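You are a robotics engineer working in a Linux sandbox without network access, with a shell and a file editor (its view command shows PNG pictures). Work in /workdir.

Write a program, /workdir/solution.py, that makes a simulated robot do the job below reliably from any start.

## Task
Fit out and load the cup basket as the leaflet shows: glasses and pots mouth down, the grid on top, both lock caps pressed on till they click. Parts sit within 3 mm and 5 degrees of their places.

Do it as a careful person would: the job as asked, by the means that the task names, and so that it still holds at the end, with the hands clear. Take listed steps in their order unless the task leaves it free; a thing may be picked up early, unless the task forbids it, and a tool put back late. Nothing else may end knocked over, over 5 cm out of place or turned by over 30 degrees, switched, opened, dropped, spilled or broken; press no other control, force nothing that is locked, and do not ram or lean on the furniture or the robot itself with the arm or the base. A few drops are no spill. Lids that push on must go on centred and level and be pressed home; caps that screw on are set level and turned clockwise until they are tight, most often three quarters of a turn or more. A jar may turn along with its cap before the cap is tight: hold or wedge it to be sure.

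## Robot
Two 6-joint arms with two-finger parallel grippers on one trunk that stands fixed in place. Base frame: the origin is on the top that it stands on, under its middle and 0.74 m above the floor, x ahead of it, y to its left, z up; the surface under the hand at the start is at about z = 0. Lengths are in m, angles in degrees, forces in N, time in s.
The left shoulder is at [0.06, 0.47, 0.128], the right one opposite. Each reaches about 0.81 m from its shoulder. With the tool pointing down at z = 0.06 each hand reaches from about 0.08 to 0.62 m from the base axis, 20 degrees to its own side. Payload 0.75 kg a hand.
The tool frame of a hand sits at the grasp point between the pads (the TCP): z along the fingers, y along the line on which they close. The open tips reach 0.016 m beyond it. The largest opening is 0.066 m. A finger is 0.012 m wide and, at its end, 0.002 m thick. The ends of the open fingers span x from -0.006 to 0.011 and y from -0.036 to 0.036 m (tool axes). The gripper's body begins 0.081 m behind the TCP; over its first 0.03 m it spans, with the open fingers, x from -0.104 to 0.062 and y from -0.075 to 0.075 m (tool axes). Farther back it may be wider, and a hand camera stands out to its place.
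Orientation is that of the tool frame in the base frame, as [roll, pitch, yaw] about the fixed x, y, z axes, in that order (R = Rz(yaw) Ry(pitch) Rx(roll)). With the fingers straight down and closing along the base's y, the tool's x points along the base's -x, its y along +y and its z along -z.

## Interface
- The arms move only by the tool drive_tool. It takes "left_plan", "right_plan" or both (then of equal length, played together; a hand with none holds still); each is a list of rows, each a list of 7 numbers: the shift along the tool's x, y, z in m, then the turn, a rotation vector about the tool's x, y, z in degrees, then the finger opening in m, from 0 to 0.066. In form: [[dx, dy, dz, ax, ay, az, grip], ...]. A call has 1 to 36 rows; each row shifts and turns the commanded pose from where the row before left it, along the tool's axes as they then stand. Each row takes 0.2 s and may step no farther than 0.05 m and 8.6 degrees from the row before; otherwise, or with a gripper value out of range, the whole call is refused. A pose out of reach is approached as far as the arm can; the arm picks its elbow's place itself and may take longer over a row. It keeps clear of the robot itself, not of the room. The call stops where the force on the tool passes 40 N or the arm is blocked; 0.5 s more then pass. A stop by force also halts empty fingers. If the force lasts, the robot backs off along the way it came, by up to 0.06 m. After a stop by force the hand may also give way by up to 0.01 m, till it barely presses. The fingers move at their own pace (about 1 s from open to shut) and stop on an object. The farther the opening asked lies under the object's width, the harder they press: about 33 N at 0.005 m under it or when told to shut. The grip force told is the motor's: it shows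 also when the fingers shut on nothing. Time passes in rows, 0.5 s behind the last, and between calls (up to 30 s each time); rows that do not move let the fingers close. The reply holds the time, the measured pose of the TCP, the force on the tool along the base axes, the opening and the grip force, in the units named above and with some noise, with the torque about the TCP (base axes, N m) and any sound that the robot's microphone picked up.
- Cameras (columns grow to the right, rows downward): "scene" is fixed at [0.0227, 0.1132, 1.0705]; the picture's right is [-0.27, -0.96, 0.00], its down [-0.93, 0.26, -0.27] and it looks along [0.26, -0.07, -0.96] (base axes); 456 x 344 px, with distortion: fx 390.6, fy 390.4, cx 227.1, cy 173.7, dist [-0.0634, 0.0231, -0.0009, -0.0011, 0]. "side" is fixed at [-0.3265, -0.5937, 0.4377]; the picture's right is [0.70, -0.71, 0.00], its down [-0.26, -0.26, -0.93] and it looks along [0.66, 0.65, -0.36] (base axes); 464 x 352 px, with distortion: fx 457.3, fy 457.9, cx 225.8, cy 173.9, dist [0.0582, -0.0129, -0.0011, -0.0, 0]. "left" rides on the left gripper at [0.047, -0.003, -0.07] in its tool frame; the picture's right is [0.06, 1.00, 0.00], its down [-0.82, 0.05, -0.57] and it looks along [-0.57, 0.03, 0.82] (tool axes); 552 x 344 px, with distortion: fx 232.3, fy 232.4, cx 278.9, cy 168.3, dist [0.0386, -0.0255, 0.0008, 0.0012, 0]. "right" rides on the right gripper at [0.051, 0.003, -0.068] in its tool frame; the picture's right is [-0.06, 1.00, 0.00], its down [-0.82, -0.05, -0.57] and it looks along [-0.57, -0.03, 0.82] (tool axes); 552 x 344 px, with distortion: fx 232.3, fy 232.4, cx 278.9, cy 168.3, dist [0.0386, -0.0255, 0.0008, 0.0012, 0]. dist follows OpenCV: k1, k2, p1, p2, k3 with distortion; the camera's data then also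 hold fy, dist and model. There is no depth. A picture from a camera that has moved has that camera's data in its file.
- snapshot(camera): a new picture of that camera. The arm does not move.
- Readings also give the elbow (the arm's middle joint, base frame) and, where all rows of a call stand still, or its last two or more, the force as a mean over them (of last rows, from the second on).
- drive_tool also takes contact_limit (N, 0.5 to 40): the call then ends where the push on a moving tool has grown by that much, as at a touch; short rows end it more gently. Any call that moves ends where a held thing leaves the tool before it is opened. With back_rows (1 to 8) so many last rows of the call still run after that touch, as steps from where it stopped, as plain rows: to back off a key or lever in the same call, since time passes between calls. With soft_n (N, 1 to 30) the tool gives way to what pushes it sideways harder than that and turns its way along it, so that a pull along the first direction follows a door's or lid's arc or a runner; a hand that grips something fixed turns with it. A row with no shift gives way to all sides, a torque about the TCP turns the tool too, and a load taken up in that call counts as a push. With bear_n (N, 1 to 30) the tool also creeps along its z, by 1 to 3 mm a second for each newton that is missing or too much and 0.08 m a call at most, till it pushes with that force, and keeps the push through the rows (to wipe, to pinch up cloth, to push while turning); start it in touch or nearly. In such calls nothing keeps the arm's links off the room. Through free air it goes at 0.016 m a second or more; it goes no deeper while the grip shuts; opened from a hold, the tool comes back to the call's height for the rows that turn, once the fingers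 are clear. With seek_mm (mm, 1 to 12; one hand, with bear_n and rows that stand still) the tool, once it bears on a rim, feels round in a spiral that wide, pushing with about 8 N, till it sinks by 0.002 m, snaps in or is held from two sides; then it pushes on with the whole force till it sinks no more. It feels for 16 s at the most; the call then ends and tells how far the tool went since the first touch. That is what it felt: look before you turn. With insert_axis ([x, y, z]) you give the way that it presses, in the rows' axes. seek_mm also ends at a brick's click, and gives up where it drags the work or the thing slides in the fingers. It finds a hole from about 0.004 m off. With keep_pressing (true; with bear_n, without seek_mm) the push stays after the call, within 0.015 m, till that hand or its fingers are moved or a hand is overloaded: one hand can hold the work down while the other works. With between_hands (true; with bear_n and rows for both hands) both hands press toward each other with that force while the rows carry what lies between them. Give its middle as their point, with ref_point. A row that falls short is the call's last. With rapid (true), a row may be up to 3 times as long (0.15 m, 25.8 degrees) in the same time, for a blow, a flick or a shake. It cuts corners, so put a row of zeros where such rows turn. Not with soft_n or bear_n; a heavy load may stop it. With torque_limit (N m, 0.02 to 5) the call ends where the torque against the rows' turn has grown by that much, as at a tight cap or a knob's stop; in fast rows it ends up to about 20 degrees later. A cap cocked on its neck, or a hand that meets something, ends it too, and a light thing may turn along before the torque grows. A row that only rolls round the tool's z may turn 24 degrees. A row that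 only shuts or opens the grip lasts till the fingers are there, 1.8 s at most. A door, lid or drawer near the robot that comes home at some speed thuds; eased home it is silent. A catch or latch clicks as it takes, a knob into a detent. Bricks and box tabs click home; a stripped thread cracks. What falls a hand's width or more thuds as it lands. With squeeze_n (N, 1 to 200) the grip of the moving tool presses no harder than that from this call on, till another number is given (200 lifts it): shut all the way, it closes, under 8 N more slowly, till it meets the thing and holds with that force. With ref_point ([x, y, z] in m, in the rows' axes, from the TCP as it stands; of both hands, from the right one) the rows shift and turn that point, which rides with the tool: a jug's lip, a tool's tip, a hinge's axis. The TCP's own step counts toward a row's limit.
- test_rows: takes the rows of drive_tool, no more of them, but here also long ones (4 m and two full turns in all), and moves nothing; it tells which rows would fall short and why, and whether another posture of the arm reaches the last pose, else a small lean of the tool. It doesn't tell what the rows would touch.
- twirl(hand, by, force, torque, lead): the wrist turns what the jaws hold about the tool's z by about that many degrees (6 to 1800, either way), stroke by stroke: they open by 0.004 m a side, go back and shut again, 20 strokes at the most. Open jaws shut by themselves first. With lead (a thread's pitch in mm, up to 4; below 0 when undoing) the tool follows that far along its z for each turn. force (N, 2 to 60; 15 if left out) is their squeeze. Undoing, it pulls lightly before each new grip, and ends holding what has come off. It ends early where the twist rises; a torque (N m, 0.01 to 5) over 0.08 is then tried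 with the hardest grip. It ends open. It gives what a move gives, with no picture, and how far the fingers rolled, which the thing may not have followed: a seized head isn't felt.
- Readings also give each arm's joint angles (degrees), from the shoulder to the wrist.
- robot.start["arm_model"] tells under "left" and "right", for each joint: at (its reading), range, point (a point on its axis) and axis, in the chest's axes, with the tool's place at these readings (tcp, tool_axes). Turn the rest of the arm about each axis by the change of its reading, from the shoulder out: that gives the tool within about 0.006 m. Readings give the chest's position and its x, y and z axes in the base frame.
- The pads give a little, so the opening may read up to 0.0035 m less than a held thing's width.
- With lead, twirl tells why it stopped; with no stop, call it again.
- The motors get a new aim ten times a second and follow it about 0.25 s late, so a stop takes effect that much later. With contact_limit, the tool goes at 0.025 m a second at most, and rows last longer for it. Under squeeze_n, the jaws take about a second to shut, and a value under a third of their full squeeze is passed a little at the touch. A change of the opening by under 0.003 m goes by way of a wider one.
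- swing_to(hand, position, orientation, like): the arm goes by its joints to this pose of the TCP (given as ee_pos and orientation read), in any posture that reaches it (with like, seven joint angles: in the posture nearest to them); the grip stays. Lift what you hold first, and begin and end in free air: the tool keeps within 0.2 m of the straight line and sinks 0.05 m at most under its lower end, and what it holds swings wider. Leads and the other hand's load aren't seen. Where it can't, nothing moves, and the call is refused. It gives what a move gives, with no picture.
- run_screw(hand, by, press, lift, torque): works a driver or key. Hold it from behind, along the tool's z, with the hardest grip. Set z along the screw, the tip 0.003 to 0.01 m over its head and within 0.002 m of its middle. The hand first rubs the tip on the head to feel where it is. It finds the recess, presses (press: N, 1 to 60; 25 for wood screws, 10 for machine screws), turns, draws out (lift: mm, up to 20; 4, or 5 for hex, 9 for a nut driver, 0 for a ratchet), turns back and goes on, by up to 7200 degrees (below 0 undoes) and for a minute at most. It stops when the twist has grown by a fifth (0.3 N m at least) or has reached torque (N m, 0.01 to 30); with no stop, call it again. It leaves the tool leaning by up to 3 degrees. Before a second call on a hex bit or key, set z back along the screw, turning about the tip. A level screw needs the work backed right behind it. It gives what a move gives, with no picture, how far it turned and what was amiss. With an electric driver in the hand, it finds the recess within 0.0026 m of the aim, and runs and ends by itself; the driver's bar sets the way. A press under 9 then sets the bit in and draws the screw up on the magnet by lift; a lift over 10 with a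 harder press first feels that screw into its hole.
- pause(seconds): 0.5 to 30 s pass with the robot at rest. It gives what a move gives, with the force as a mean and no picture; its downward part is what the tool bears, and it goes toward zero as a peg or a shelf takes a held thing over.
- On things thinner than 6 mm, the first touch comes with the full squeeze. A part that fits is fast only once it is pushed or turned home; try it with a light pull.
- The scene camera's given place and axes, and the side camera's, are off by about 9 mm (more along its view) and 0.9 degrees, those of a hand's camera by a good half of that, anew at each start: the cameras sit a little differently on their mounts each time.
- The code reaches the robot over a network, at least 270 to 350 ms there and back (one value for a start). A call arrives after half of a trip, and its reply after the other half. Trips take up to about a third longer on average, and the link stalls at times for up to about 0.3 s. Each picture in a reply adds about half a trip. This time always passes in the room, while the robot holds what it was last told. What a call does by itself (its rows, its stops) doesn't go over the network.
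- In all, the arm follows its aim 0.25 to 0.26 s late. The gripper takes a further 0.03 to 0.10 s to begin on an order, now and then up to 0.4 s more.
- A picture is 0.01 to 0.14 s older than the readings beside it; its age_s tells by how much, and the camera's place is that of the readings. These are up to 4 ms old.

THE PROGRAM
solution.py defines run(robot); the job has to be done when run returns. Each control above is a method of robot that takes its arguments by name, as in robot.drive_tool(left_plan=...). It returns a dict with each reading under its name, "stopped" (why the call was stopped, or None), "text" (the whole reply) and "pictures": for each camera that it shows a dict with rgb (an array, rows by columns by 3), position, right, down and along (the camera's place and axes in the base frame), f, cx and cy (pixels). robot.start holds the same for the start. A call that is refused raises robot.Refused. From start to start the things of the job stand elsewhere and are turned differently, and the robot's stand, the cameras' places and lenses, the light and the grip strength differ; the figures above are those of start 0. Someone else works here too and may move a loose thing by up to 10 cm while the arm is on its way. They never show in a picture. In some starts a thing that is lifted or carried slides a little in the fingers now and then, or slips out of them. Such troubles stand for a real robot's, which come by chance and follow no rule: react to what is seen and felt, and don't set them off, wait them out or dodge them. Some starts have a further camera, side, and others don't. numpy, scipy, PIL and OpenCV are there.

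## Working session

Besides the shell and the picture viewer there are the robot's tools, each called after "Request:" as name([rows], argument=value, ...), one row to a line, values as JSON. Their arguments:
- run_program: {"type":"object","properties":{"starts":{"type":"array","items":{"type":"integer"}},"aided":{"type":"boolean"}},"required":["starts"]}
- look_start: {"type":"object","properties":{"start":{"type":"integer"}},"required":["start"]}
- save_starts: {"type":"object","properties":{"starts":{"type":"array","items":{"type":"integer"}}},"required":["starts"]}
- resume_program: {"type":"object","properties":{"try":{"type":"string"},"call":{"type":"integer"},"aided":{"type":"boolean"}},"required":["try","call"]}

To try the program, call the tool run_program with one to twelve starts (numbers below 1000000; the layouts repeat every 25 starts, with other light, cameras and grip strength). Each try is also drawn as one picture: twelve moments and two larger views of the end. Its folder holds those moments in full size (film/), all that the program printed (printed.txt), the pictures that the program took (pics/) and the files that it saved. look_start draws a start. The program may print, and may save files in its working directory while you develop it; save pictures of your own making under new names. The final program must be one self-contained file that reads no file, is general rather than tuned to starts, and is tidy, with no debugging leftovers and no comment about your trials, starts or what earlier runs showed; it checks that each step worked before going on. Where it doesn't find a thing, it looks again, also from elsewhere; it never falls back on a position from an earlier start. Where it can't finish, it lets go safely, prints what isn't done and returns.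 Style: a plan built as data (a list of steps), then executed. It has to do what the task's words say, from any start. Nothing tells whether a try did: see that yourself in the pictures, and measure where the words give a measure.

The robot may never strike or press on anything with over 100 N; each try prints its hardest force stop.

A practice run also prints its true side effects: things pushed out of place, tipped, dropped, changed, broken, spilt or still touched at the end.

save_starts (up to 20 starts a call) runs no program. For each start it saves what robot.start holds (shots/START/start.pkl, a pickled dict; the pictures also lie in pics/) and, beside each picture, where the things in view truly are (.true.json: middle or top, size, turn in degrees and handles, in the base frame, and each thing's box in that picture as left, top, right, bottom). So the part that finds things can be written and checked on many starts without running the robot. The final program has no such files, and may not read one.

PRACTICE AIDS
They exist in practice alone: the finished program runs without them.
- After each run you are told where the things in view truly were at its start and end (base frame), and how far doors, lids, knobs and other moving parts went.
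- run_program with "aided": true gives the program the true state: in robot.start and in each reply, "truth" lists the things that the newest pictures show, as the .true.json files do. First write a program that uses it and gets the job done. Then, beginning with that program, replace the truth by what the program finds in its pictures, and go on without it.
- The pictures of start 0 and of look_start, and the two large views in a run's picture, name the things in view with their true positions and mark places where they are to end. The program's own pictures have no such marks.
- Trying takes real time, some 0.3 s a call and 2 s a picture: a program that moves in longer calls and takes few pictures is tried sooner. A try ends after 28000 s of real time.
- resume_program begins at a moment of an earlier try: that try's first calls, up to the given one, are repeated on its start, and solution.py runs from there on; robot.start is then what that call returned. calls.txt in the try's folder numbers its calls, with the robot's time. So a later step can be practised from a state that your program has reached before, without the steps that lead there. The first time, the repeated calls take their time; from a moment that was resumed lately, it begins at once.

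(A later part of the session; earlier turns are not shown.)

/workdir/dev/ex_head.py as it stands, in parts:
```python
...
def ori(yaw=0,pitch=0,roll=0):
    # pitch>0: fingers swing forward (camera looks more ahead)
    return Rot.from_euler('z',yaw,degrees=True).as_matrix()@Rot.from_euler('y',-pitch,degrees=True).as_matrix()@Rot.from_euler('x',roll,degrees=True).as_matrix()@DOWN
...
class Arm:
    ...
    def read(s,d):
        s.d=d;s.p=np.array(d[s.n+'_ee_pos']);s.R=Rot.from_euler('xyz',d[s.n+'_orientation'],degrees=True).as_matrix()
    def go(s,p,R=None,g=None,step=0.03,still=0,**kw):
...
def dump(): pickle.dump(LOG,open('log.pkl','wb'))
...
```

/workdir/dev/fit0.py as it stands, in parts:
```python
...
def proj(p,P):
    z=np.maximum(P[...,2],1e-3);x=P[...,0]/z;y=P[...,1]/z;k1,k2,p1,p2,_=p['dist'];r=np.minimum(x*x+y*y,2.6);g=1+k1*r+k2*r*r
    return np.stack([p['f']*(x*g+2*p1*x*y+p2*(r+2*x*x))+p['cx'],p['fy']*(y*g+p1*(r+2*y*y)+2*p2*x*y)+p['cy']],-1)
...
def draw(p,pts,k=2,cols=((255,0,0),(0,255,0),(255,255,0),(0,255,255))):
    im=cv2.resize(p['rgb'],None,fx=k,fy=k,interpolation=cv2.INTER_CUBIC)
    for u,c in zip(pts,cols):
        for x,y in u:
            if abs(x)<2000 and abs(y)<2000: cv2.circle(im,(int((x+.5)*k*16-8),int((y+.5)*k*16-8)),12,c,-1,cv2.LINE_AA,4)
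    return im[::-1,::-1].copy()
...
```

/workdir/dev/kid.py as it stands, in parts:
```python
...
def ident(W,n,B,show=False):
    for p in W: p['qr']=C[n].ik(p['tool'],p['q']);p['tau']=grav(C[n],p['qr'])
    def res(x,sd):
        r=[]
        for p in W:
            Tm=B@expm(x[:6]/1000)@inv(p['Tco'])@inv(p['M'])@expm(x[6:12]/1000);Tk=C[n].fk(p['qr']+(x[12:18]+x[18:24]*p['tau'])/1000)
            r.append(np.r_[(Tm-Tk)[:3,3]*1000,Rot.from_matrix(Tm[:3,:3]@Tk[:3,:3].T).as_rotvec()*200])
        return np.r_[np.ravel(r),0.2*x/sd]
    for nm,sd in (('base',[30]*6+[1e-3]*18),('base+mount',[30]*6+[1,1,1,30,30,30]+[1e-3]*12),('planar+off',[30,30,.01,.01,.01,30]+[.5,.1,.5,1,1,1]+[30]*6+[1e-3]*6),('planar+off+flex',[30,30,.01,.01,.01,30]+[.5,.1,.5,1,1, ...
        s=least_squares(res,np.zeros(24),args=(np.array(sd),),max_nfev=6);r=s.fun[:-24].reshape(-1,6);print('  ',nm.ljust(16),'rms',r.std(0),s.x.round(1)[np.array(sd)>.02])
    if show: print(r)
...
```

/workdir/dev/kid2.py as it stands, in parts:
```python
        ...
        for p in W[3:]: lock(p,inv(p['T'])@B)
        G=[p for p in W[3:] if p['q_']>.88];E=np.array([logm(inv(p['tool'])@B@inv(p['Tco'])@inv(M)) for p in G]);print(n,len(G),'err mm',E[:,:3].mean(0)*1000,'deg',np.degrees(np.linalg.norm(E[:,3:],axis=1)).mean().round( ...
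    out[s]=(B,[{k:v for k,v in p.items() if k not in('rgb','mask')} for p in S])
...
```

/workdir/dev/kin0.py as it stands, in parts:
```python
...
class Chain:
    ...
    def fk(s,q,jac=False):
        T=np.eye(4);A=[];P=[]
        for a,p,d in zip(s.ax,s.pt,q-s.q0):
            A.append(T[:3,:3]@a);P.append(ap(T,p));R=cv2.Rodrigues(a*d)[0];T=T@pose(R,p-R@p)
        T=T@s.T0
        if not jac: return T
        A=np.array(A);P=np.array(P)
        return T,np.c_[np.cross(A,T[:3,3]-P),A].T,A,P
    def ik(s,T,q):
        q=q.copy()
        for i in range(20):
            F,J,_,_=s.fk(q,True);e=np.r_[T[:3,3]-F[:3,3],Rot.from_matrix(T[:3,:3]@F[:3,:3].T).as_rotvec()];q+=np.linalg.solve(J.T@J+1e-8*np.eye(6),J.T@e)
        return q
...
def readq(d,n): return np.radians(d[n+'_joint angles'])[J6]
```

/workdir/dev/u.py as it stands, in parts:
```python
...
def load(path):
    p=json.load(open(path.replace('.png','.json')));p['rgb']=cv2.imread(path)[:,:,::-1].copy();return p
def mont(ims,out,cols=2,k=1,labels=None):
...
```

```bash
cd /workdir; python3 - <<'E'
s=open('dev/kid2.py').read()
s=s.replace("        G=[p for p in W[3:] if p['q_']>.88];","        print(np.array([p['q_'] for p in W[3:]]))\n        if s==1 and n=='left': mont([draw(p,[proj(p,ap(inv(p['T'])@B,m[0][m[3]>0])),proj(p,ap(p['Tco'],m[0]))],1.5) for p in W[3:5]],'v/a.png')\n        G=[p for p in W[3:] if p['q_']>.88]\n        if not G: continue\n        ")
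open('dev/kid2.py','w').write(s)
E
time python3 dev/kid2.py
```

```text
0 [ 0.13  0.29  0.06 76.  ]
[0.94 0.99 0.99 0.98 0.99 0.   0.98 0.97 0.99 0.97 0.99 0.89]
left 11 err mm [-2.19 -6.86  1.51] deg 4.8
[0.97 0.98 0.99 0.99 0.98 0.98 0.97 0.96 0.97 0.97 0.99 0.98]
right 12 err mm [ 1.79 -2.73  2.55] deg 2.6
1 [ 0.14  0.36 -0.04 84.  ]
[0.45 0.33 0.63 0.52 0.64 0.49 0.53 0.49 0.39 0.5  0.38 0.75]
[0.62 0.62 0.66 0.53 0.63 0.57 0.36 0.55 0.48 0.63 0.56 0.66]
2 [ 0.14  0.4  -0.07 88.  ]
[0.96 0.96 0.96 0.92 0.97 0.94 0.91 0.94 0.94 0.96 0.98 0.91]
left 12 err mm [  1.81 -13.1    0.15] deg 2.8
[0.   0.95 0.97 0.96 0.98 0.95 0.3  0.97 0.97 0.96 0.97 0.98]
right 10 err mm [13.46  0.45 -2.51] deg 2.7
3 [0.13 0.39 0.06 4.  ]
[0.75 0.96 0.98 0.96 0.96 0.95 0.95 0.92 0.96 0.95 0.98 0.94]
left 11 err mm [-18.85  13.8    4.35] deg 3.6
[0.87 0.77 0.85 0.8  0.86 0.82 0.75 0.83 0.8  0.87 0.8  0.89]
right 1 err mm [ -0.32 -18.12   5.28] deg 6.4
4 [  0.14   0.37   0.06 102.  ]
[0.97 0.97 0.99 0.98 0.98 0.99 0.98 0.97 0.97 0.98 0.98 0.96]
left 12 err mm [2.48 7.6  0.  ] deg 2.0
[0.98 0.96 0.98 0.96 0.97 0.97 0.96 0.97 0.96 0.98 0.98 0.98]
right 12 err mm [-2.81 -0.37  2.54] deg 0.6
5 [ 0.11  0.29  0.01 88.  ]
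[0.94 0.97 0.97 0.98 0.99 0.99 0.98 0.99 0.98 0.96 0.98 0.97]
left 12 err mm [ -8.36 -16.08   0.36] deg 3.8
[0.96 0.97 1.   0.98 0.98 1.   0.94 0.88 0.98 0.98 0.98 0.95]
right 12 err mm [ 8.22  3.96 -3.15] deg 2.3
7 [ 0.12  0.41 -0.02 90.  ]
[0.43 0.54 0.86 0.61 0.55 0.32 0.3  0.25 0.29 0.29 0.44 0.36]
[0.95 0.76 0.75 0.8  0.86 0.8  0.9  0.96 0.96 0.98 0.95 0.98]
right 7 err mm [-19.7   11.07   2.02] deg 4.2
9 [ 0.14  0.36  0.05 82.  ]
[0.97 0.97 0.98 0.96 0.98 0.99 0.94 0.94 0.97 0.96 0.99 0.92]
left 12 err mm [ 4.56  0.75 -2.83] deg 2.8
[0.99 0.95 0.97 0.94 0.97 0.95 0.95 0.95 0.95 0.98 0.97 0.99]
right 12 err mm [-6.11 11.83  1.96] deg 3.6
12 [ 0.14  0.36 -0.04 90.  ]
[0.95 0.97 0.97 0.98 0.96 0.97 0.96 0.96 0.96 0.66 0.98 0.95]
left 11 err mm [12.35 -7.57 -3.87] deg 3.2
[0.99 0.97 0.98 0.98 0.99 0.99 0.97 0.99 0.99 0.98 0.98 0.99]
right 12 err mm [ 4.47 12.29 -1.87] deg 2.8
13 [ 0.12  0.3   0.05 16.  ]
[0.91 0.95 0.97 0.95 0.98 0.98 0.97 0.95 0.97 0.95 0.98 0.85]
left 11 err mm [ 11.73 -19.55  -1.83] deg 4.6
[0.97 0.94 0.99 0.96 0.98 0.98 0.96 0.97 0.97 0.99 0.97 0.99]
right 12 err mm [ 9.25 14.3  -1.12] deg 2.6
14 [ 0.14  0.34  0.   96.  ]
[0.96 0.98 0.97 0.97 0.98 0.97 0.98 0.99 0.98 0.96 0.98 0.98]
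left 12 err mm [-5.18 20.73  2.22] deg 1.7
[0.97 0.97 0.99 1.   0.98 0.99 0.97 0.98 0.99 0.99 0.99 0.98]
right 12 err mm [-22.9   -7.43   6.81] deg 2.3
16 [0.14 0.37 0.05 8.  ]
[0.93 0.95 0.99 0.96 0.97 0.95 0.95 0.93 0.96 0.96 0.98 0.94]
left 12 err mm [-5.22  3.1   2.87] deg 1.6
[0.98 0.97 0.98 0.96 0.96 0.96 0.95 0.95 0.96 0.98 0.96 0.97]
right 12 err mm [  1.34 -10.53   2.08] deg 3.4
real	0m54.132s
user	0m51.349s
sys	0m3.495s
```

View /workdir/v/a.png

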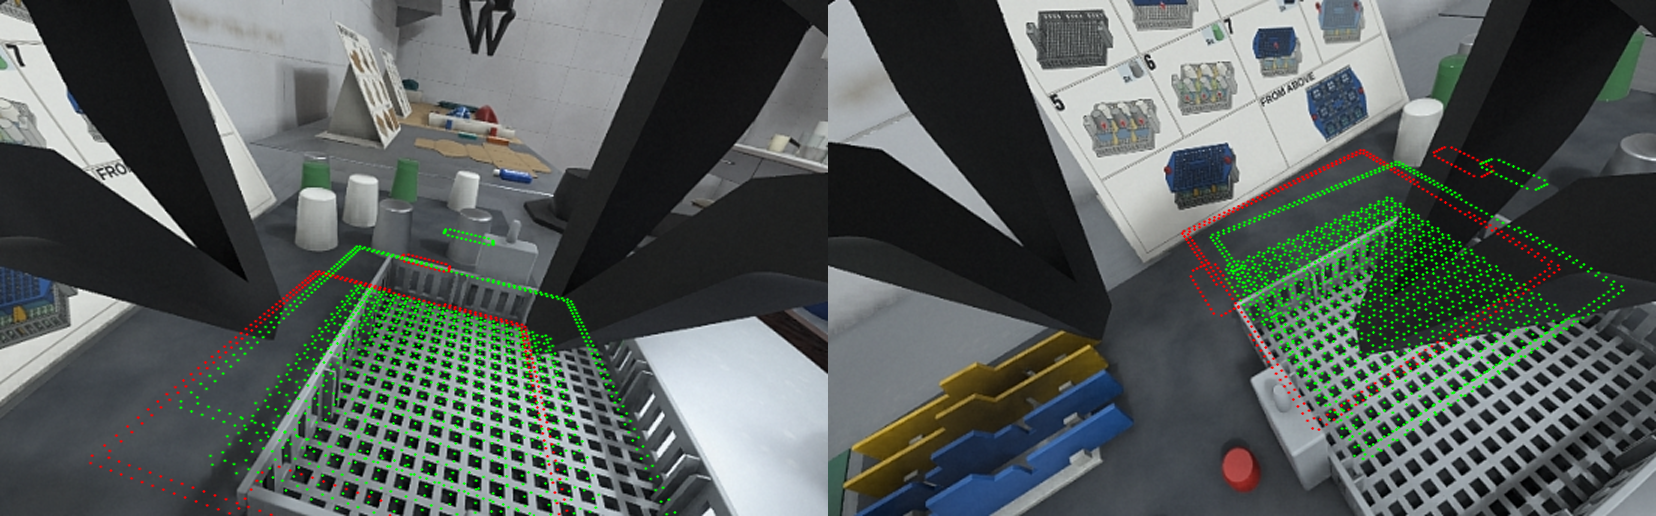

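```bash
cd /workdir; ls runs/006_start1/film; cat > dev/kid3.py <<'E'
import sys;sys.path.insert(0,'dev')
from kid import *
out=pickle.load(open('dev/kid2.pkl','rb'))
for s in (0,2,5,13):
    B,S=out[s]
    for n in ('left','right'):
        W=[p for p in S if p['cam']==n and p.get('q_',0)>.93];print(s,n,len(W));ident(W,n,B)
E
python3 dev/kid3.py | grep -v base | grep -v all
```

```text
00_0s.png
01_10s.png
02_16s.png
03_29s.png
04_43s.png
05_57s.png
06_63s.png
07_75s.png
08_87s.png
09_98s.png
10_105s.png
11_112s.png
0 left 10
   planar+off       rms [1.54 2.09 0.81 1.12 2.26 1.65] [  2.3  -4.    9.6  -2.3   0.7  -2.9   4.6   4.8 -13.1  11.7  -4.1  -5.6  -8.7  -9.3 -13.6]
   planar+off+flex  rms [1.74 2.31 0.63 1.07 2.06 1.78] [  0.6  -5.8   9.6  -3.    0.8  -4.8   4.7   3.3 -13.3  11.8  -0.2  -1.4  -9.   -6.9 -13.9   0.    0.1  -4.8   1.4  -1.   -0. ]
0 right 12
   planar+off       rms [1.06 0.7  0.52 1.07 1.38 0.66] [ -2.7  -0.8   3.6   0.8   0.5   2.8  -3.9  -2.   -5.9  -2.9   6.1   7.2 -16.5  16.1   7.3]
   planar+off+flex  rms [1.17 0.87 0.4  1.04 1.16 0.66] [ -3.8  -0.6   3.1   0.8   0.7   2.8  -3.3  -1.2  -6.5  -2.4   1.3   1.1 -17.6  14.5   8.4  -0.    0.2   3.5  -2.3   1.7  -0.1]
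2 left 9
   planar+off       rms [0.96 0.9  0.93 1.75 1.71 0.72] [  7.8 -12.6 -12.8  -1.    0.4  -1.5   5.    2.   11.1  -3.4  -0.5  -0.4  -6.5  -3.4  12.4]
   planar+off+flex  rms [0.97 0.93 0.89 1.72 1.72 0.72] [  8.  -12.4 -12.8  -1.1   0.4  -1.8   5.    1.8  11.1  -3.4   0.6   0.2  -6.5  -3.3  12.4   0.   -0.5   0.2   0.3  -0.3  -0. ]
2 right 10
   planar+off       rms [0.71 0.61 0.48 1.2  0.48 0.96] [ 9.5 -7.4  1.1 -0.5  0.3  1.8  9.7 -6.2 -2.9 -1.1  0.5  4.3 19.1  6.6  3.2]
   planar+off+flex  rms [0.61 0.72 0.67 1.23 0.57 0.96] [ 8.3 -6.8  1.1 -0.1  0.5  1.8  9.9 -5.4 -3.  -1.  -1.3  1.3 20.2  4.6  3.3 -0.  -0.5  3.5  1.4  0.  -0. ]
5 left 12
   planar+off       rms [1.71 1.24 0.4  1.12 2.03 1.46] [11.9 -5.1  7.7 -0.5  1.2 -1.8 -0.6  4.6 -9.3 13.  -3.5 -6.9 -0.3 -9.8 -9.6]
   planar+off+flex  rms [1.59 1.4  0.56 1.18 1.75 1.57] [  8.9  -7.2   8.2  -1.6   1.1  -3.4  -0.5   3.  -10.3  13.6   0.6  -1.9  -0.2  -7.6 -10.8  -0.    0.9  -6.6   0.8  -1.2   0. ]
5 right 11
   planar+off       rms [0.9  0.47 0.46 0.29 0.47 0.39] [ 12.  -10.4   4.1  -1.1  -0.4  -3.3   4.4   5.8  -6.   -1.7  -3.9  -6.2   6.4 -14.4   7.6]
   planar+off+flex  rms [0.88 0.59 0.27 0.28 0.4  0.42] [ 13.2 -10.9   4.1  -1.   -0.5  -3.1   4.6   5.2  -5.8  -1.7  -0.3  -1.2   6.3 -13.3   7.8  -0.    0.1  -3.3   1.4  -0.9  -0.1]
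13 left 10
   planar+off       rms [1.92 1.98 2.46 2.9  1.77 1.66] [19.8 -3.3 -8.7 -4.3  3.4 -0.7  8.8  4.5  5.7  0.3 -3.3 -1.2 -7.1 -3.   5.9]
   planar+off+flex  rms [1.93 2.13 2.7  2.86 1.8  1.67] [19.7 -2.1 -8.9 -4.4  3.5 -3.2  9.   3.9  5.8  0.2 -0.8  0.3 -7.3 -2.5  5.9  0.  -2.2  1.1 -0.1 -0.4 -0. ]
13 right 12
   planar+off       rms [0.63 0.71 0.15 0.43 0.49 0.69] [11.4 -3.6 -7.4  0.3  0.4  1.4  3.  -3.7  6.2 13.7  3.3  5.1  8.1 10.1 -7.3]
   planar+off+flex  rms [0.71 0.86 0.13 0.38 0.42 0.7 ] [10.9 -4.  -7.8  0.5  0.5  1.6  2.9 -2.9  6.  14.  -0.2  1.1  8.8  9.6 -7.5 -0.   0.2  2.3 -0.2  0.2  0. ]
```

View /workdir/runs/006_start1/film.png

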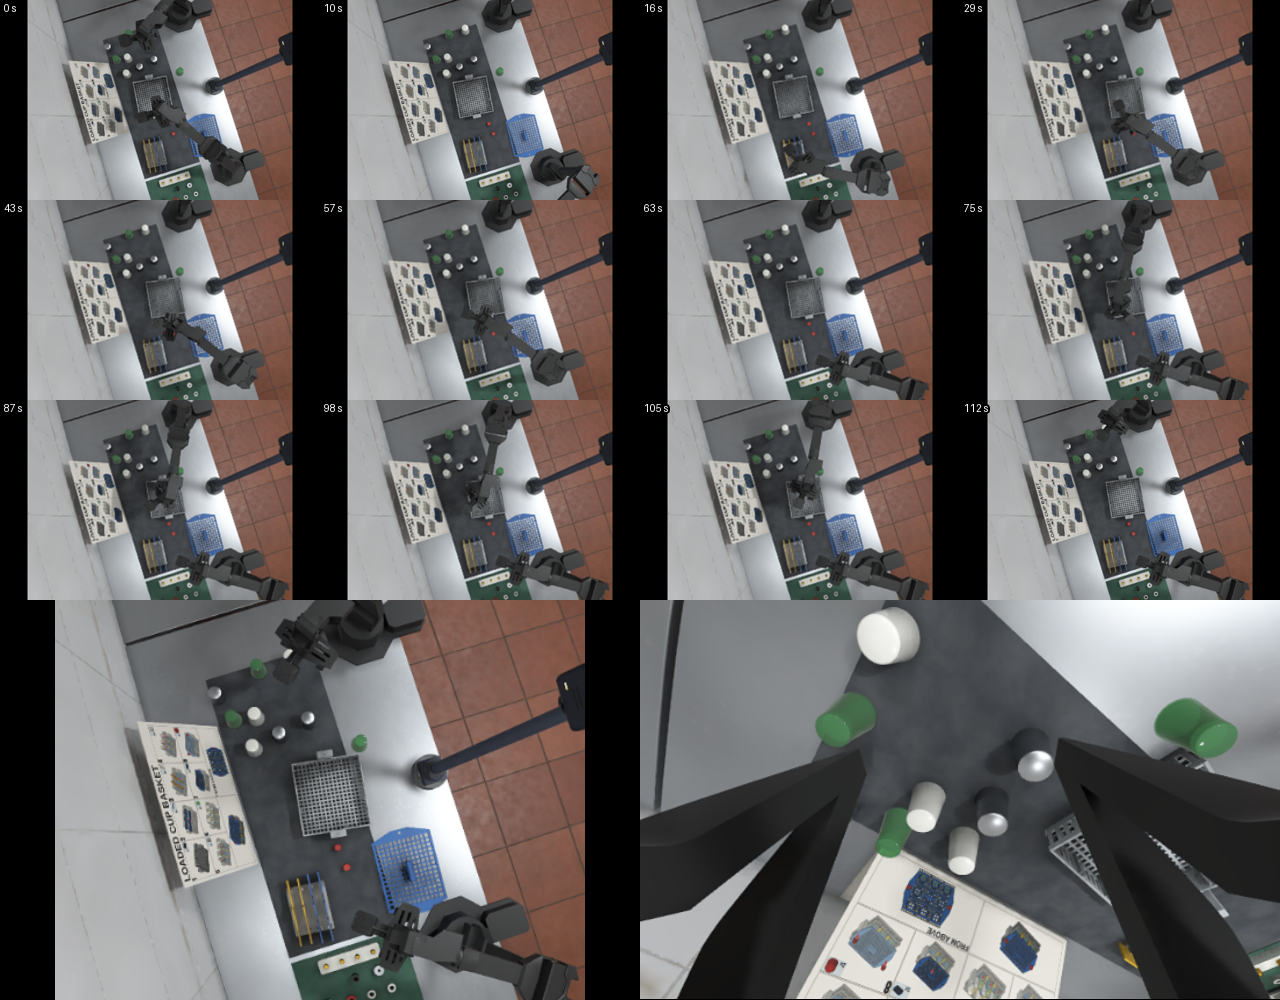

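```bash
cd /workdir; sed -i "s/,max_nfev=6)/,max_nfev=6,x_scale=100.)/" dev/kid.py; sed -i 's/(0,2,5,13)/(0,2,5,9,13,14)/' dev/kid3.py; python3 dev/kid3.py | grep -v base | grep -v all
```

```text
0 left 10
   planar+off       rms [0.23 0.22 0.33 0.28 0.21 0.2 ] [  4.3 -13.4  -7.7   0.2  -0.1  -0.3  -1.    0.1  -0.1  -1.8   2.9   0.5 -14.  -40.6 -75.7]
   planar+off+flex  rms [0.26 0.2  0.29 0.28 0.19 0.19] [  3.8 -13.9  -7.3   0.3  -0.1  -0.1  -1.1  -0.2  -0.1  -1.4   8.5 -20.6 -14.3 -40.5 -74.9   0.   -0.6   5.4  -1.1  -1.5 -14.7]
0 right 12
   planar+off       rms [0.14 0.2  0.27 0.19 0.11 0.16] [ -2.3   2.9 -10.6   0.   -0.1   0.1   1.6   0.5  -0.    9.2   6.2  -3.  -27.8  36.2  40.7]
   planar+off+flex  rms [0.14 0.2  0.27 0.21 0.12 0.15] [ -2.4   2.9 -10.6   0.   -0.1  -0.    1.5   0.8  -0.    9.2   6.    2.5 -27.8  36.   40.6   0.   -0.   -1.6   1.5   3.5  -4.9]
2 left 9
   planar+off       rms [0.17 0.17 0.26 0.12 0.12 0.17] [  7.  -13.6  -0.6  -0.3  -0.1  -0.5  -1.4   0.3   0.1   9.1  -1.    4.8 -26.3 -14.   61.4]
   planar+off+flex  rms [0.18 0.16 0.19 0.16 0.12 0.16] [  6.5 -13.9  -0.5  -0.3  -0.1  -0.5  -1.    0.3   0.1   9.1   3.2  15.1 -26.  -13.3  61.4  -0.   -0.4  -3.6   0.2  -0.1   0.8]
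2 right 10
   planar+off       rms [0.09 0.14 0.15 0.11 0.1  0.17] [ 9.8 -5.9  6.   0.  -0.1 -0.4  3.1  0.1  0.  -6.8 -3.1  0.7 42.5 18.9 -6.7]
   planar+off+flex  rms [0.08 0.13 0.14 0.11 0.1  0.16] [10.2 -6.1  6.1  0.2 -0.1 -0.3  2.7  0.4  0.  -6.9  0.9 -4.3 42.7 19.3 -6.8  0.  -0.3  0.8  1.8  1.3 12.8]
5 left 12
   planar+off       rms [0.26 0.24 0.24 0.28 0.24 0.17] [ 12.3  -9.4  -3.5  -0.    0.1  -0.   -2.5   1.7  -0.1   3.8  -0.7  -0.5   6.6 -34.3 -57. ]
   planar+off+flex  rms [0.25 0.23 0.25 0.26 0.22 0.14] [ 12.9  -9.1  -3.6   0.    0.1  -0.1  -2.5   2.4  -0.1   3.7  -4.2   2.9   6.7 -34.  -57.3  -0.    0.3  -0.4   4.   -0.4 -11. ]
5 right 11
   planar+off       rms [0.13 0.22 0.25 0.16 0.21 0.18] [ 15.3 -10.7   1.2   0.1  -0.1  -0.2   2.8   1.   -0.    0.7   2.4  -4.    6.3 -29.7  21. ]
   planar+off+flex  rms [0.13 0.2  0.21 0.13 0.21 0.18] [ 15.6 -10.9   1.5   0.1  -0.1   0.2   2.9   1.   -0.    0.4   8.    1.    6.4 -29.8  20.3  -0.   -0.5  -1.9  -0.9  -0.6 -13.1]
9 left 11
   planar+off       rms [0.29 0.15 0.28 0.25 0.16 0.16] [-11.5  -2.1  10.9  -0.    0.   -0.7  -3.1   1.4  -0.    7.6  -3.5   2.4  17.6 -26.8 -21.9]
   planar+off+flex  rms [0.25 0.17 0.27 0.24 0.14 0.12] [-11.1  -1.7  10.9  -0.    0.   -0.9  -2.8   2.2  -0.    7.5  -7.6  24.4  18.  -26.9 -22.1  -0.    0.4  -5.8   4.9   4.5 -23.9]
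9 right 12
   planar+off       rms [0.2  0.17 0.29 0.17 0.17 0.12] [ -8.4 -14.6  13.2   0.1  -0.   -0.1   1.    1.2  -0.   -3.2   5.7   0.6 -21.4 -35.2  41. ]
   planar+off+flex  rms [0.18 0.15 0.27 0.14 0.17 0.09] [ -8.3 -14.7  13.3   0.   -0.   -0.2   0.9   0.8  -0.   -3.3   6.5   8.7 -21.  -36.5  40.5  -0.   -0.   -2.7  -4.3   9.5 -16.8]
13 left 10
   planar+off       rms [0.19 0.2  0.28 0.17 0.25 0.26] [ 35.9  -8.7 -11.3   0.1   0.1  -0.9  -0.3   0.2   0.1   4.6   5.2  -1.6 -69.2 -31.2  58.1]
   planar+off+flex  rms [0.18 0.18 0.25 0.17 0.24 0.21] [ 35.7  -8.1 -11.3   0.2   0.1  -1.1  -0.3   0.8   0.1   4.6   2.2 -14.1 -69.4 -31.2  58.2   0.    0.2   4.2   5.2   1.7 -24.2]
13 right 12
   planar+off       rms [0.15 0.14 0.12 0.14 0.15 0.18] [ 10.6  -2.9  -8.6   0.1  -0.   -0.6   1.6   0.8   0.   14.3   7.6 -10.6  12.9  28.5 -16.3]
   planar+off+flex  rms [0.14 0.15 0.08 0.15 0.15 0.17] [ 10.8  -2.7  -8.4   0.1  -0.   -0.5   1.5   0.9   0.   14.1  10.9 -14.9  13.   28.8 -16.7   0.   -0.3   0.8   0.5  -0.1  -6.7]
14 left 12
   planar+off       rms [0.18 0.17 0.27 0.2  0.11 0.14] [ -8.7  16.3   4.7   0.1   0.   -0.4  -0.3   0.1   0.   -5.3   4.3  -0.9 -17.4 -26.3  15.1]
   planar+off+flex  rms [0.17 0.17 0.27 0.19 0.11 0.13] [ -9.   16.2   4.8   0.2   0.   -0.3  -0.3  -0.1   0.   -5.2   6.6   5.1 -17.4 -26.3  15.3  -0.   -0.2  -2.1  -1.3   0.4 -20.6]
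14 right 12
   planar+off       rms [0.12 0.18 0.17 0.19 0.14 0.14] [-11.1  23.8  -7.4   0.   -0.   -0.6   2.6   1.7   0.    0.6   4.9  -6.5  -4.8 -10.3 -28.6]
   planar+off+flex  rms [0.14 0.17 0.14 0.14 0.13 0.15] [-10.7  23.4  -7.    0.   -0.   -0.2   2.6   1.4   0.    0.2  11.1  -6.7  -4.4 -10.5 -29.4   0.   -0.5  -0.7  -3.4   0.6  -4.4]
```

```bash
cd /workdir
cat dev/ex_head.py > solution.py; sed -n '/^J6/,$p' dev/kin0.py >> solution.py; cat >> solution.py <<'E'
import cv2
def pose(R=np.eye(3),p=(0,0,0)):
    T=np.eye(4);T[:3,:3]=R;T[:3,3]=p;return T
def ap(T,P): return np.asarray(P)@T[:3,:3].T+T[:3,3]
def run(robot):
    L=Arm(robot,'left');Rr=Arm(robot,'right');C=Chain(robot.start['arm_model']['left']);out=open('o.txt','w')
    Rr.go([0.3,-0.35,0.27],ori(10))
    print(robot.test_rows(left_plan=[[0,0,0,0,0,0,.066]]),file=out)
    L.go([0.33,0.12,0.16],ori(-55,10))
    def sync():
        d=robot.swing_to(hand='left',position=L.cp.tolist(),orientation=Rot.from_matrix(L.cR).as_euler('xyz',degrees=True).tolist());L.read(d);print(d['text'],file=out)
    sync()
    rec=[]
    def goq(q,tag,step=0.002):
        T=C.fk(q);L.go(T[:3,3],T[:3,:3],step=step);rec.append((tag,q,C.ik(pose(L.R,L.p),q),L.d['left_force']))
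    q0=C.ik(pose(L.cR,L.cp),readq(L.d,'left'));q=q0.copy();sg=np.array([1,1,-1,1,1,1])
    for k in [1]*8+[-1]*16+[1]*16:
        q=q+np.radians(.15)*k*sg;goq(q,'stair')
    rng=np.random.default_rng(0)
    for T in (pose(ori(-55,10),[.33,.12,.16]),pose(ori(-55,20),[.38,-.02,.15]),pose(ori(-90,0),[.22,.33,.12]),pose(ori(-100,0),[.48,.3,.13])):
        L.go(T[:3,3],T[:3,:3]);q0=C.ik(T,readq(L.d,'left'));goq(q0,'new')
        for i in range(30): goq(q0+np.radians(rng.uniform(-1,1,6)*[.6,1.3,1.3,1,1,1]),'rand')
    pickle.dump(rec,open('rec.pkl','wb'))
    L.go([.3,.2,.1],ori(-50));L.go([.16,.12,.1],ori(-70),g=0.02);L.go([.16,.12,.04]);sync()
    for lim in (3,6):
        d=L.go([.16,.12,-0.01],step=0.003,contact_limit=lim);print(d['text'],d['stopped'],file=out)
        d=L.go(L.cp);print(L.p,d['left_force'],file=out);d=L.go(L.cp+[0,0,.03]);print(L.p,file=out);L.cp=np.array([.16,.12,.04]);sync()
    for z in np.arange(.03,-.012,-.003):
        d=L.go([.16,.12,z],still=2);print(round(z,3),L.p,d['left_mean force'],file=out)
    L.go([.16,.12,.1])
E
```

```text
(no output)
```

Request:
run_program(starts=[7,13], aided=true)

```text
start 7: the program ran to its end; ended at 368 s after 199 calls; force stops 1, the hardest at 50 N; side effects: none; picture: runs/007_start7/film.png
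truly, at the start (base frame, m): 
truly, at the end (base frame, m):

start 13: the program ran to its end; ended at 346 s after 199 calls; force stops 1, the hardest at 44 N; side effects: none; picture: runs/007_start13/film.png
truly, at the start (base frame, m): 
truly, at the end (base frame, m):
```

```bash
cd /workdir; grep -v '^right\|^chest\|elbow\|moment\|grip_\|allow' runs/007_start7/o.txt | cut -c1-420; python3 -c "
import sys;sys.path.insert(0,'dev')
from u import *
import matplotlib;matplotlib.use('Agg');import matplotlib.pyplot as P
f,a=P.subplots(3,6,figsize=(19,10))
for s,mk in ((7,'o'),(13,'x')):
  r=pickle.load(open(f'runs/007_start{s}/rec.pkl','rb'));c=np.degrees([x[1] for x in r]);q=np.degrees([x[2] for x in r])
  for j in range(6):
    a[0,j].plot(c[:40,j]-c[0,j],q[:40,j]-c[0,j],'.-')
    for k in range(4):
        i=np.arange(41+31*k,71+31*k);a[1,j].plot(c[i,j]-q[i-1,j],q[i,j]-q[i-1,j],mk,c='C%d'%k,ms=4);a[2,j].plot(q[i,j]-q[i-1,j],c[i,j]-q[i,j],mk,c='C%d'%k,ms=4)
for x in a.ravel():x.grid()
P.tight_layout();P.savefig('v/a.png',dpi=90)
"
```

```text
{'stopped': None, 'text': 'every row is in reach', 'every row is in reach': '', 'truth': [], 'pictures': {}}
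time: 5.5
left_ee_pos: [0.3308, 0.121, 0.1522]
left_orientation: [-179.9, 8.9, 125.2]
left_force: [2.5, -2.6, 1.5]
left_joint angles: [51.9, 11.3, 0.0, 90.4, 0.6, 69.5, -3.1]
time: 331.5
left_ee_pos: [0.1596, 0.1196, 0.0383]
left_orientation: [-179.8, -0.3, 109.9]
left_force: [0.5, -0.6, 2.0]
left_joint angles: [74.1, 11.7, 0.0, 113.2, 0.2, 55.4, 3.8]
time: 334.8
left_ee_pos: [0.1601, 0.1217, 0.0118]
left_orientation: [179.9, -0.6, 110.2]
left_force: [-0.3, 1.5, -0.3]
left_joint angles: [74.0, 14.6, 0.0, 115.1, -0.1, 50.9, 4.2]
stopped in row 12 (left hand): the force on the tool changed by as much as was asked; the commanded pose now lies on the row's line, as far along as the tool got stopped in row 12 (left hand): the force on the tool changed by as much as was asked; the commanded pose now lies on the row's line, as far along as the tool got
[0.1601 0.1218 0.0118] [-0.4, -1.5, -1.2]
[0.1585 0.1263 0.0344]
time: 338.1
left_ee_pos: [0.1596, 0.123, 0.0351]
left_orientation: [179.9, -0.9, 110.2]
left_force: [0.5, -1.0, 1.0]
left_joint angles: [74.0, 11.9, 0.0, 113.7, -0.1, 55.4, 4.3]
time: 341.4
left_ee_pos: [0.1603, 0.121, 0.0119]
left_orientation: [-180.0, -0.2, 110.3]
left_force: [-0.3, -0.7, 1.5]
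left_joint angles: [73.9, 14.6, 0.0, 115.2, 0.0, 50.6, 4.2]
stopped in row 12 (left hand): the force on the tool changed by as much as was asked; the commanded pose now lies on the row's line, as far along as the tool got stopped in row 12 (left hand): the force on the tool changed by as much as was asked; the commanded pose now lies on the row's line, as far along as the tool got
[0.1605 0.1221 0.0119] [0.1, -1.5, -1.8]
[0.1585 0.1258 0.0346]
time: 344.7
left_ee_pos: [0.1592, 0.1229, 0.0351]
left_orientation: [179.9, -1.1, 110.1]
left_force: [0.4, -2.0, 0.6]
left_joint angles: [74.0, 12.0, 0.0, 113.5, 0.0, 55.7, 4.1]
0.03 [0.1597 0.1219 0.0287] [0.72, -0.41, 1.8]
0.027 [0.1601 0.1215 0.0252] [0.2, -0.41, 1.69]
0.024 [0.16   0.1218 0.0225] [0.28, -0.22, 1.94]
0.021 [0.16   0.1216 0.0197] [0.37, -0.27, 1.81]
0.018 [0.1601 0.1215 0.0167] [0.4, -0.19, 1.7]
0.015 [0.1601 0.1214 0.0143] [0.09, -0.37, 1.79]
0.012 [0.1599 0.1222 0.0119] [0.03, 0.78, 9.51]
0.009 [0.1599 0.1222 0.0119] [-1.52, 4.39, 18.19]
0.006 [0.1599 0.1222 0.0119] [-2.87, 9.16, 25.78]
0.003 [0.16   0.1222 0.0119] [-4.14, 13.14, 34.23]
0.0 [0.1598 0.1221 0.0119] [-4.47, 14.71, 38.55]
-0.003 [0.1598 0.1221 0.0119] [-0.5, 1.19, 6.48]
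-0.006 [0.1599 0.1221 0.0119] [-1.32, 4.49, 15.39]
-0.009 [0.1599 0.1222 0.0119] [-2.79, 8.2, 21.3]Traceback (most recent call last):
  File "<string>", line 4, in <module>
    import matplotlib;matplotlib.use('Agg');import matplotlib.pyplot as P
    ^^^^^^^^^^^^^^^^^
ModuleNotFoundError: No module named 'matplotlib'
```

```bash
cd /workdir; cat >> dev/u.py <<'E'
def plot(series,w=300,h=280,line=False,st=None):
    im=np.full((h,w,3),255,np.uint8);X=np.concatenate([s[0] for s in series]);Y=np.concatenate([s[1] for s in series]);cols=[(200,0,0),(0,140,0),(0,0,220),(200,130,0),(150,0,150),(0,150,150)]
    f=lambda x,y:(int(25+(x-X.min())/(np.ptp(X)+1e-9)*(w-35)),int(h-15-(y-Y.min())/(np.ptp(Y)+1e-9)*(h-25)))
    def tk(v):
        s=10**np.floor(np.log10(np.ptp(v)/2+1e-9));s*=1 if np.ptp(v)/s<8 else 2 if np.ptp(v)/s<15 else 5
        return np.arange(np.ceil(v.min()/s)*s,v.max(),s)
    for x in tk(X): u=f(x,0)[0];cv2.line(im,(u,0),(u,h),(220,)*3);cv2.putText(im,'%g'%round(x,4),(u-8,h-3),0,.33,(0,0,0))
    for y in tk(Y): v=f(0,y)[1];cv2.line(im,(0,v),(w,v),(220,)*3);cv2.putText(im,'%g'%round(y,4),(0,v+3),0,.33,(0,0,0))
    for k,(x,y) in enumerate(series):
        pts=[f(a,b) for a,b in zip(x,y)]
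        for q in pts: cv2.circle(im,q,2,cols[k%6],-1)
        if line: cv2.polylines(im,[np.array(pts,np.int32)],False,cols[k%6])
    return im
E
python3 -c "
import sys;sys.path.insert(0,'dev')
from u import *
D=[]
for s in (7,13):
  r=pickle.load(open(f'runs/007_start{s}/rec.pkl','rb'));D.append((np.degrees([x[1] for x in r]),np.degrees([x[2] for x in r])))
I=[np.arange(41+31*k,71+31*k) for k in range(4)];cc=np.concatenate
ims=[plot([(c[:40,j]-c[0,j],q[:40,j]-c[0,j]) for c,q in D],line=True) for j in range(6)]
ims+=[plot([(cc([c[i,j]-q[i-1,j] for c,q in D]),cc([q[i,j]-q[i-1,j] for c,q in D])) for i in I]) for j in range(6)]
ims+=[plot([(cc([q[i,j]-q[i-1,j] for c,q in D]),cc([c[i,j]-q[i,j] for c,q in D])) for i in I]) for j in range(6)]
mont(ims,'v/a.png',6)
"
```

```text
(no output)
```

View /workdir/v/a.png

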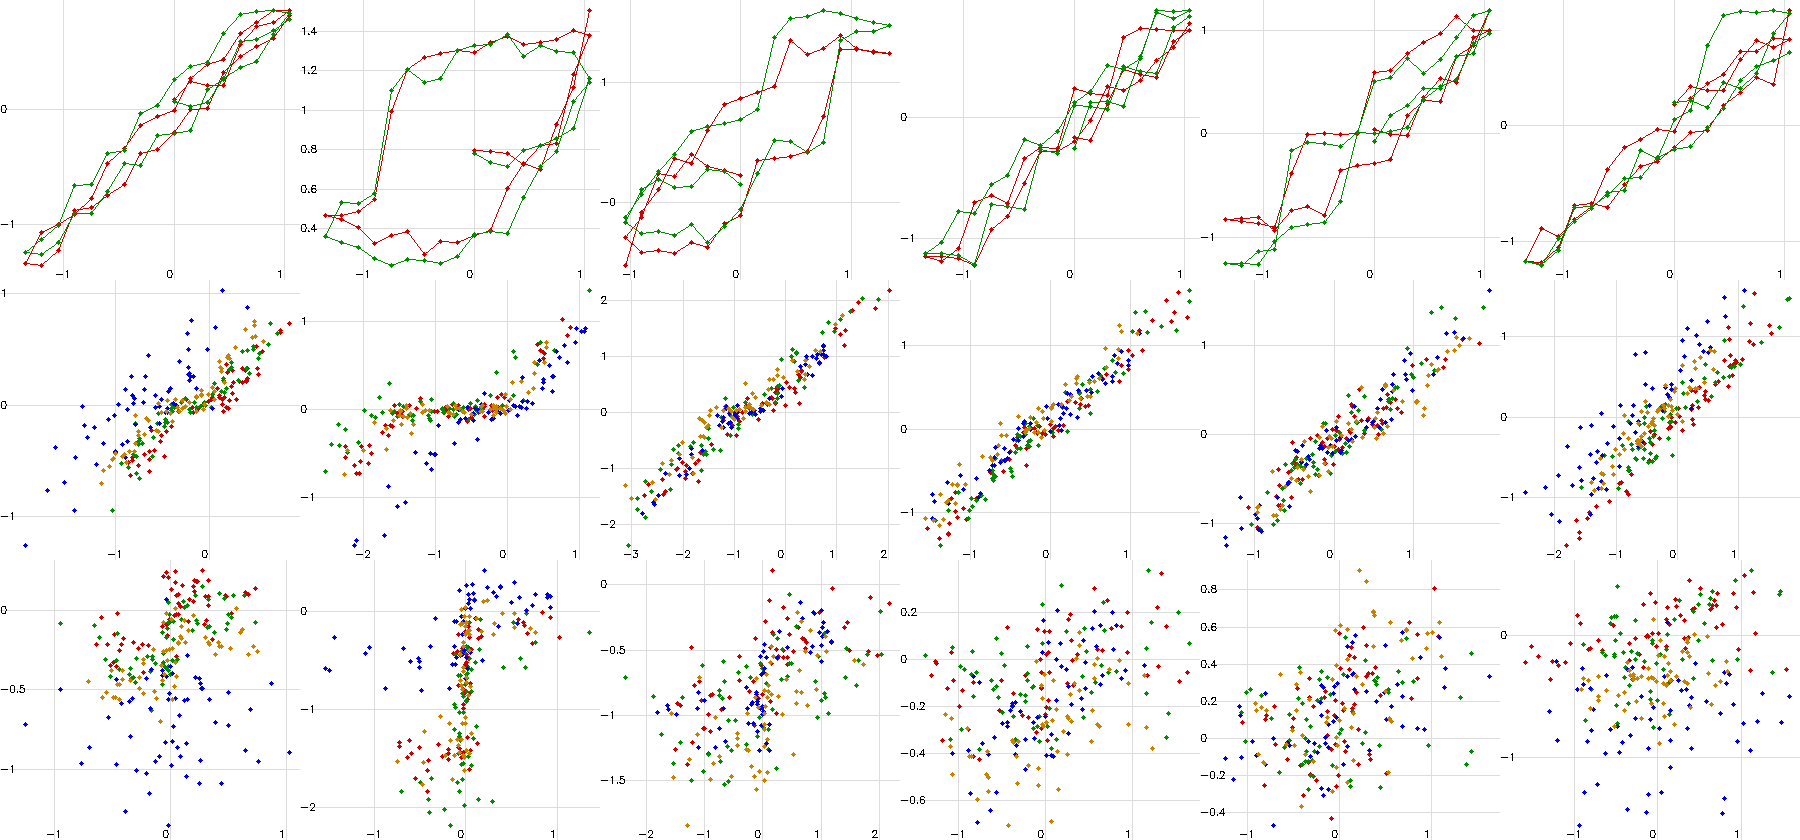

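```bash
cd /workdir; python3 -c "
import sys;sys.path.insert(0,'dev')
from kid import *
D=[]
for s in (7,13):
  r=pickle.load(open(f'runs/007_start{s}/rec.pkl','rb'));c=np.array([x[1] for x in r]);q=np.array([x[2] for x in r])
  E=np.array([np.r_[(C['left'].fk(b)-C['left'].fk(a))[:3,3]*1000,np.degrees(Rot.from_matrix(C['left'].fk(b)[:3,:3]@C['left'].fk(a)[:3,:3].T).as_rotvec())] for a,b in zip(c,q)])
  D.append((np.degrees(c-q),E))
t=np.arange(len(c))
mont([plot([(t,d[k][:,j]) for d in D],900,170,True) for j in range(6) for k in (0,1)],'v/a.png',2)
"
```

```text
(no output)
```

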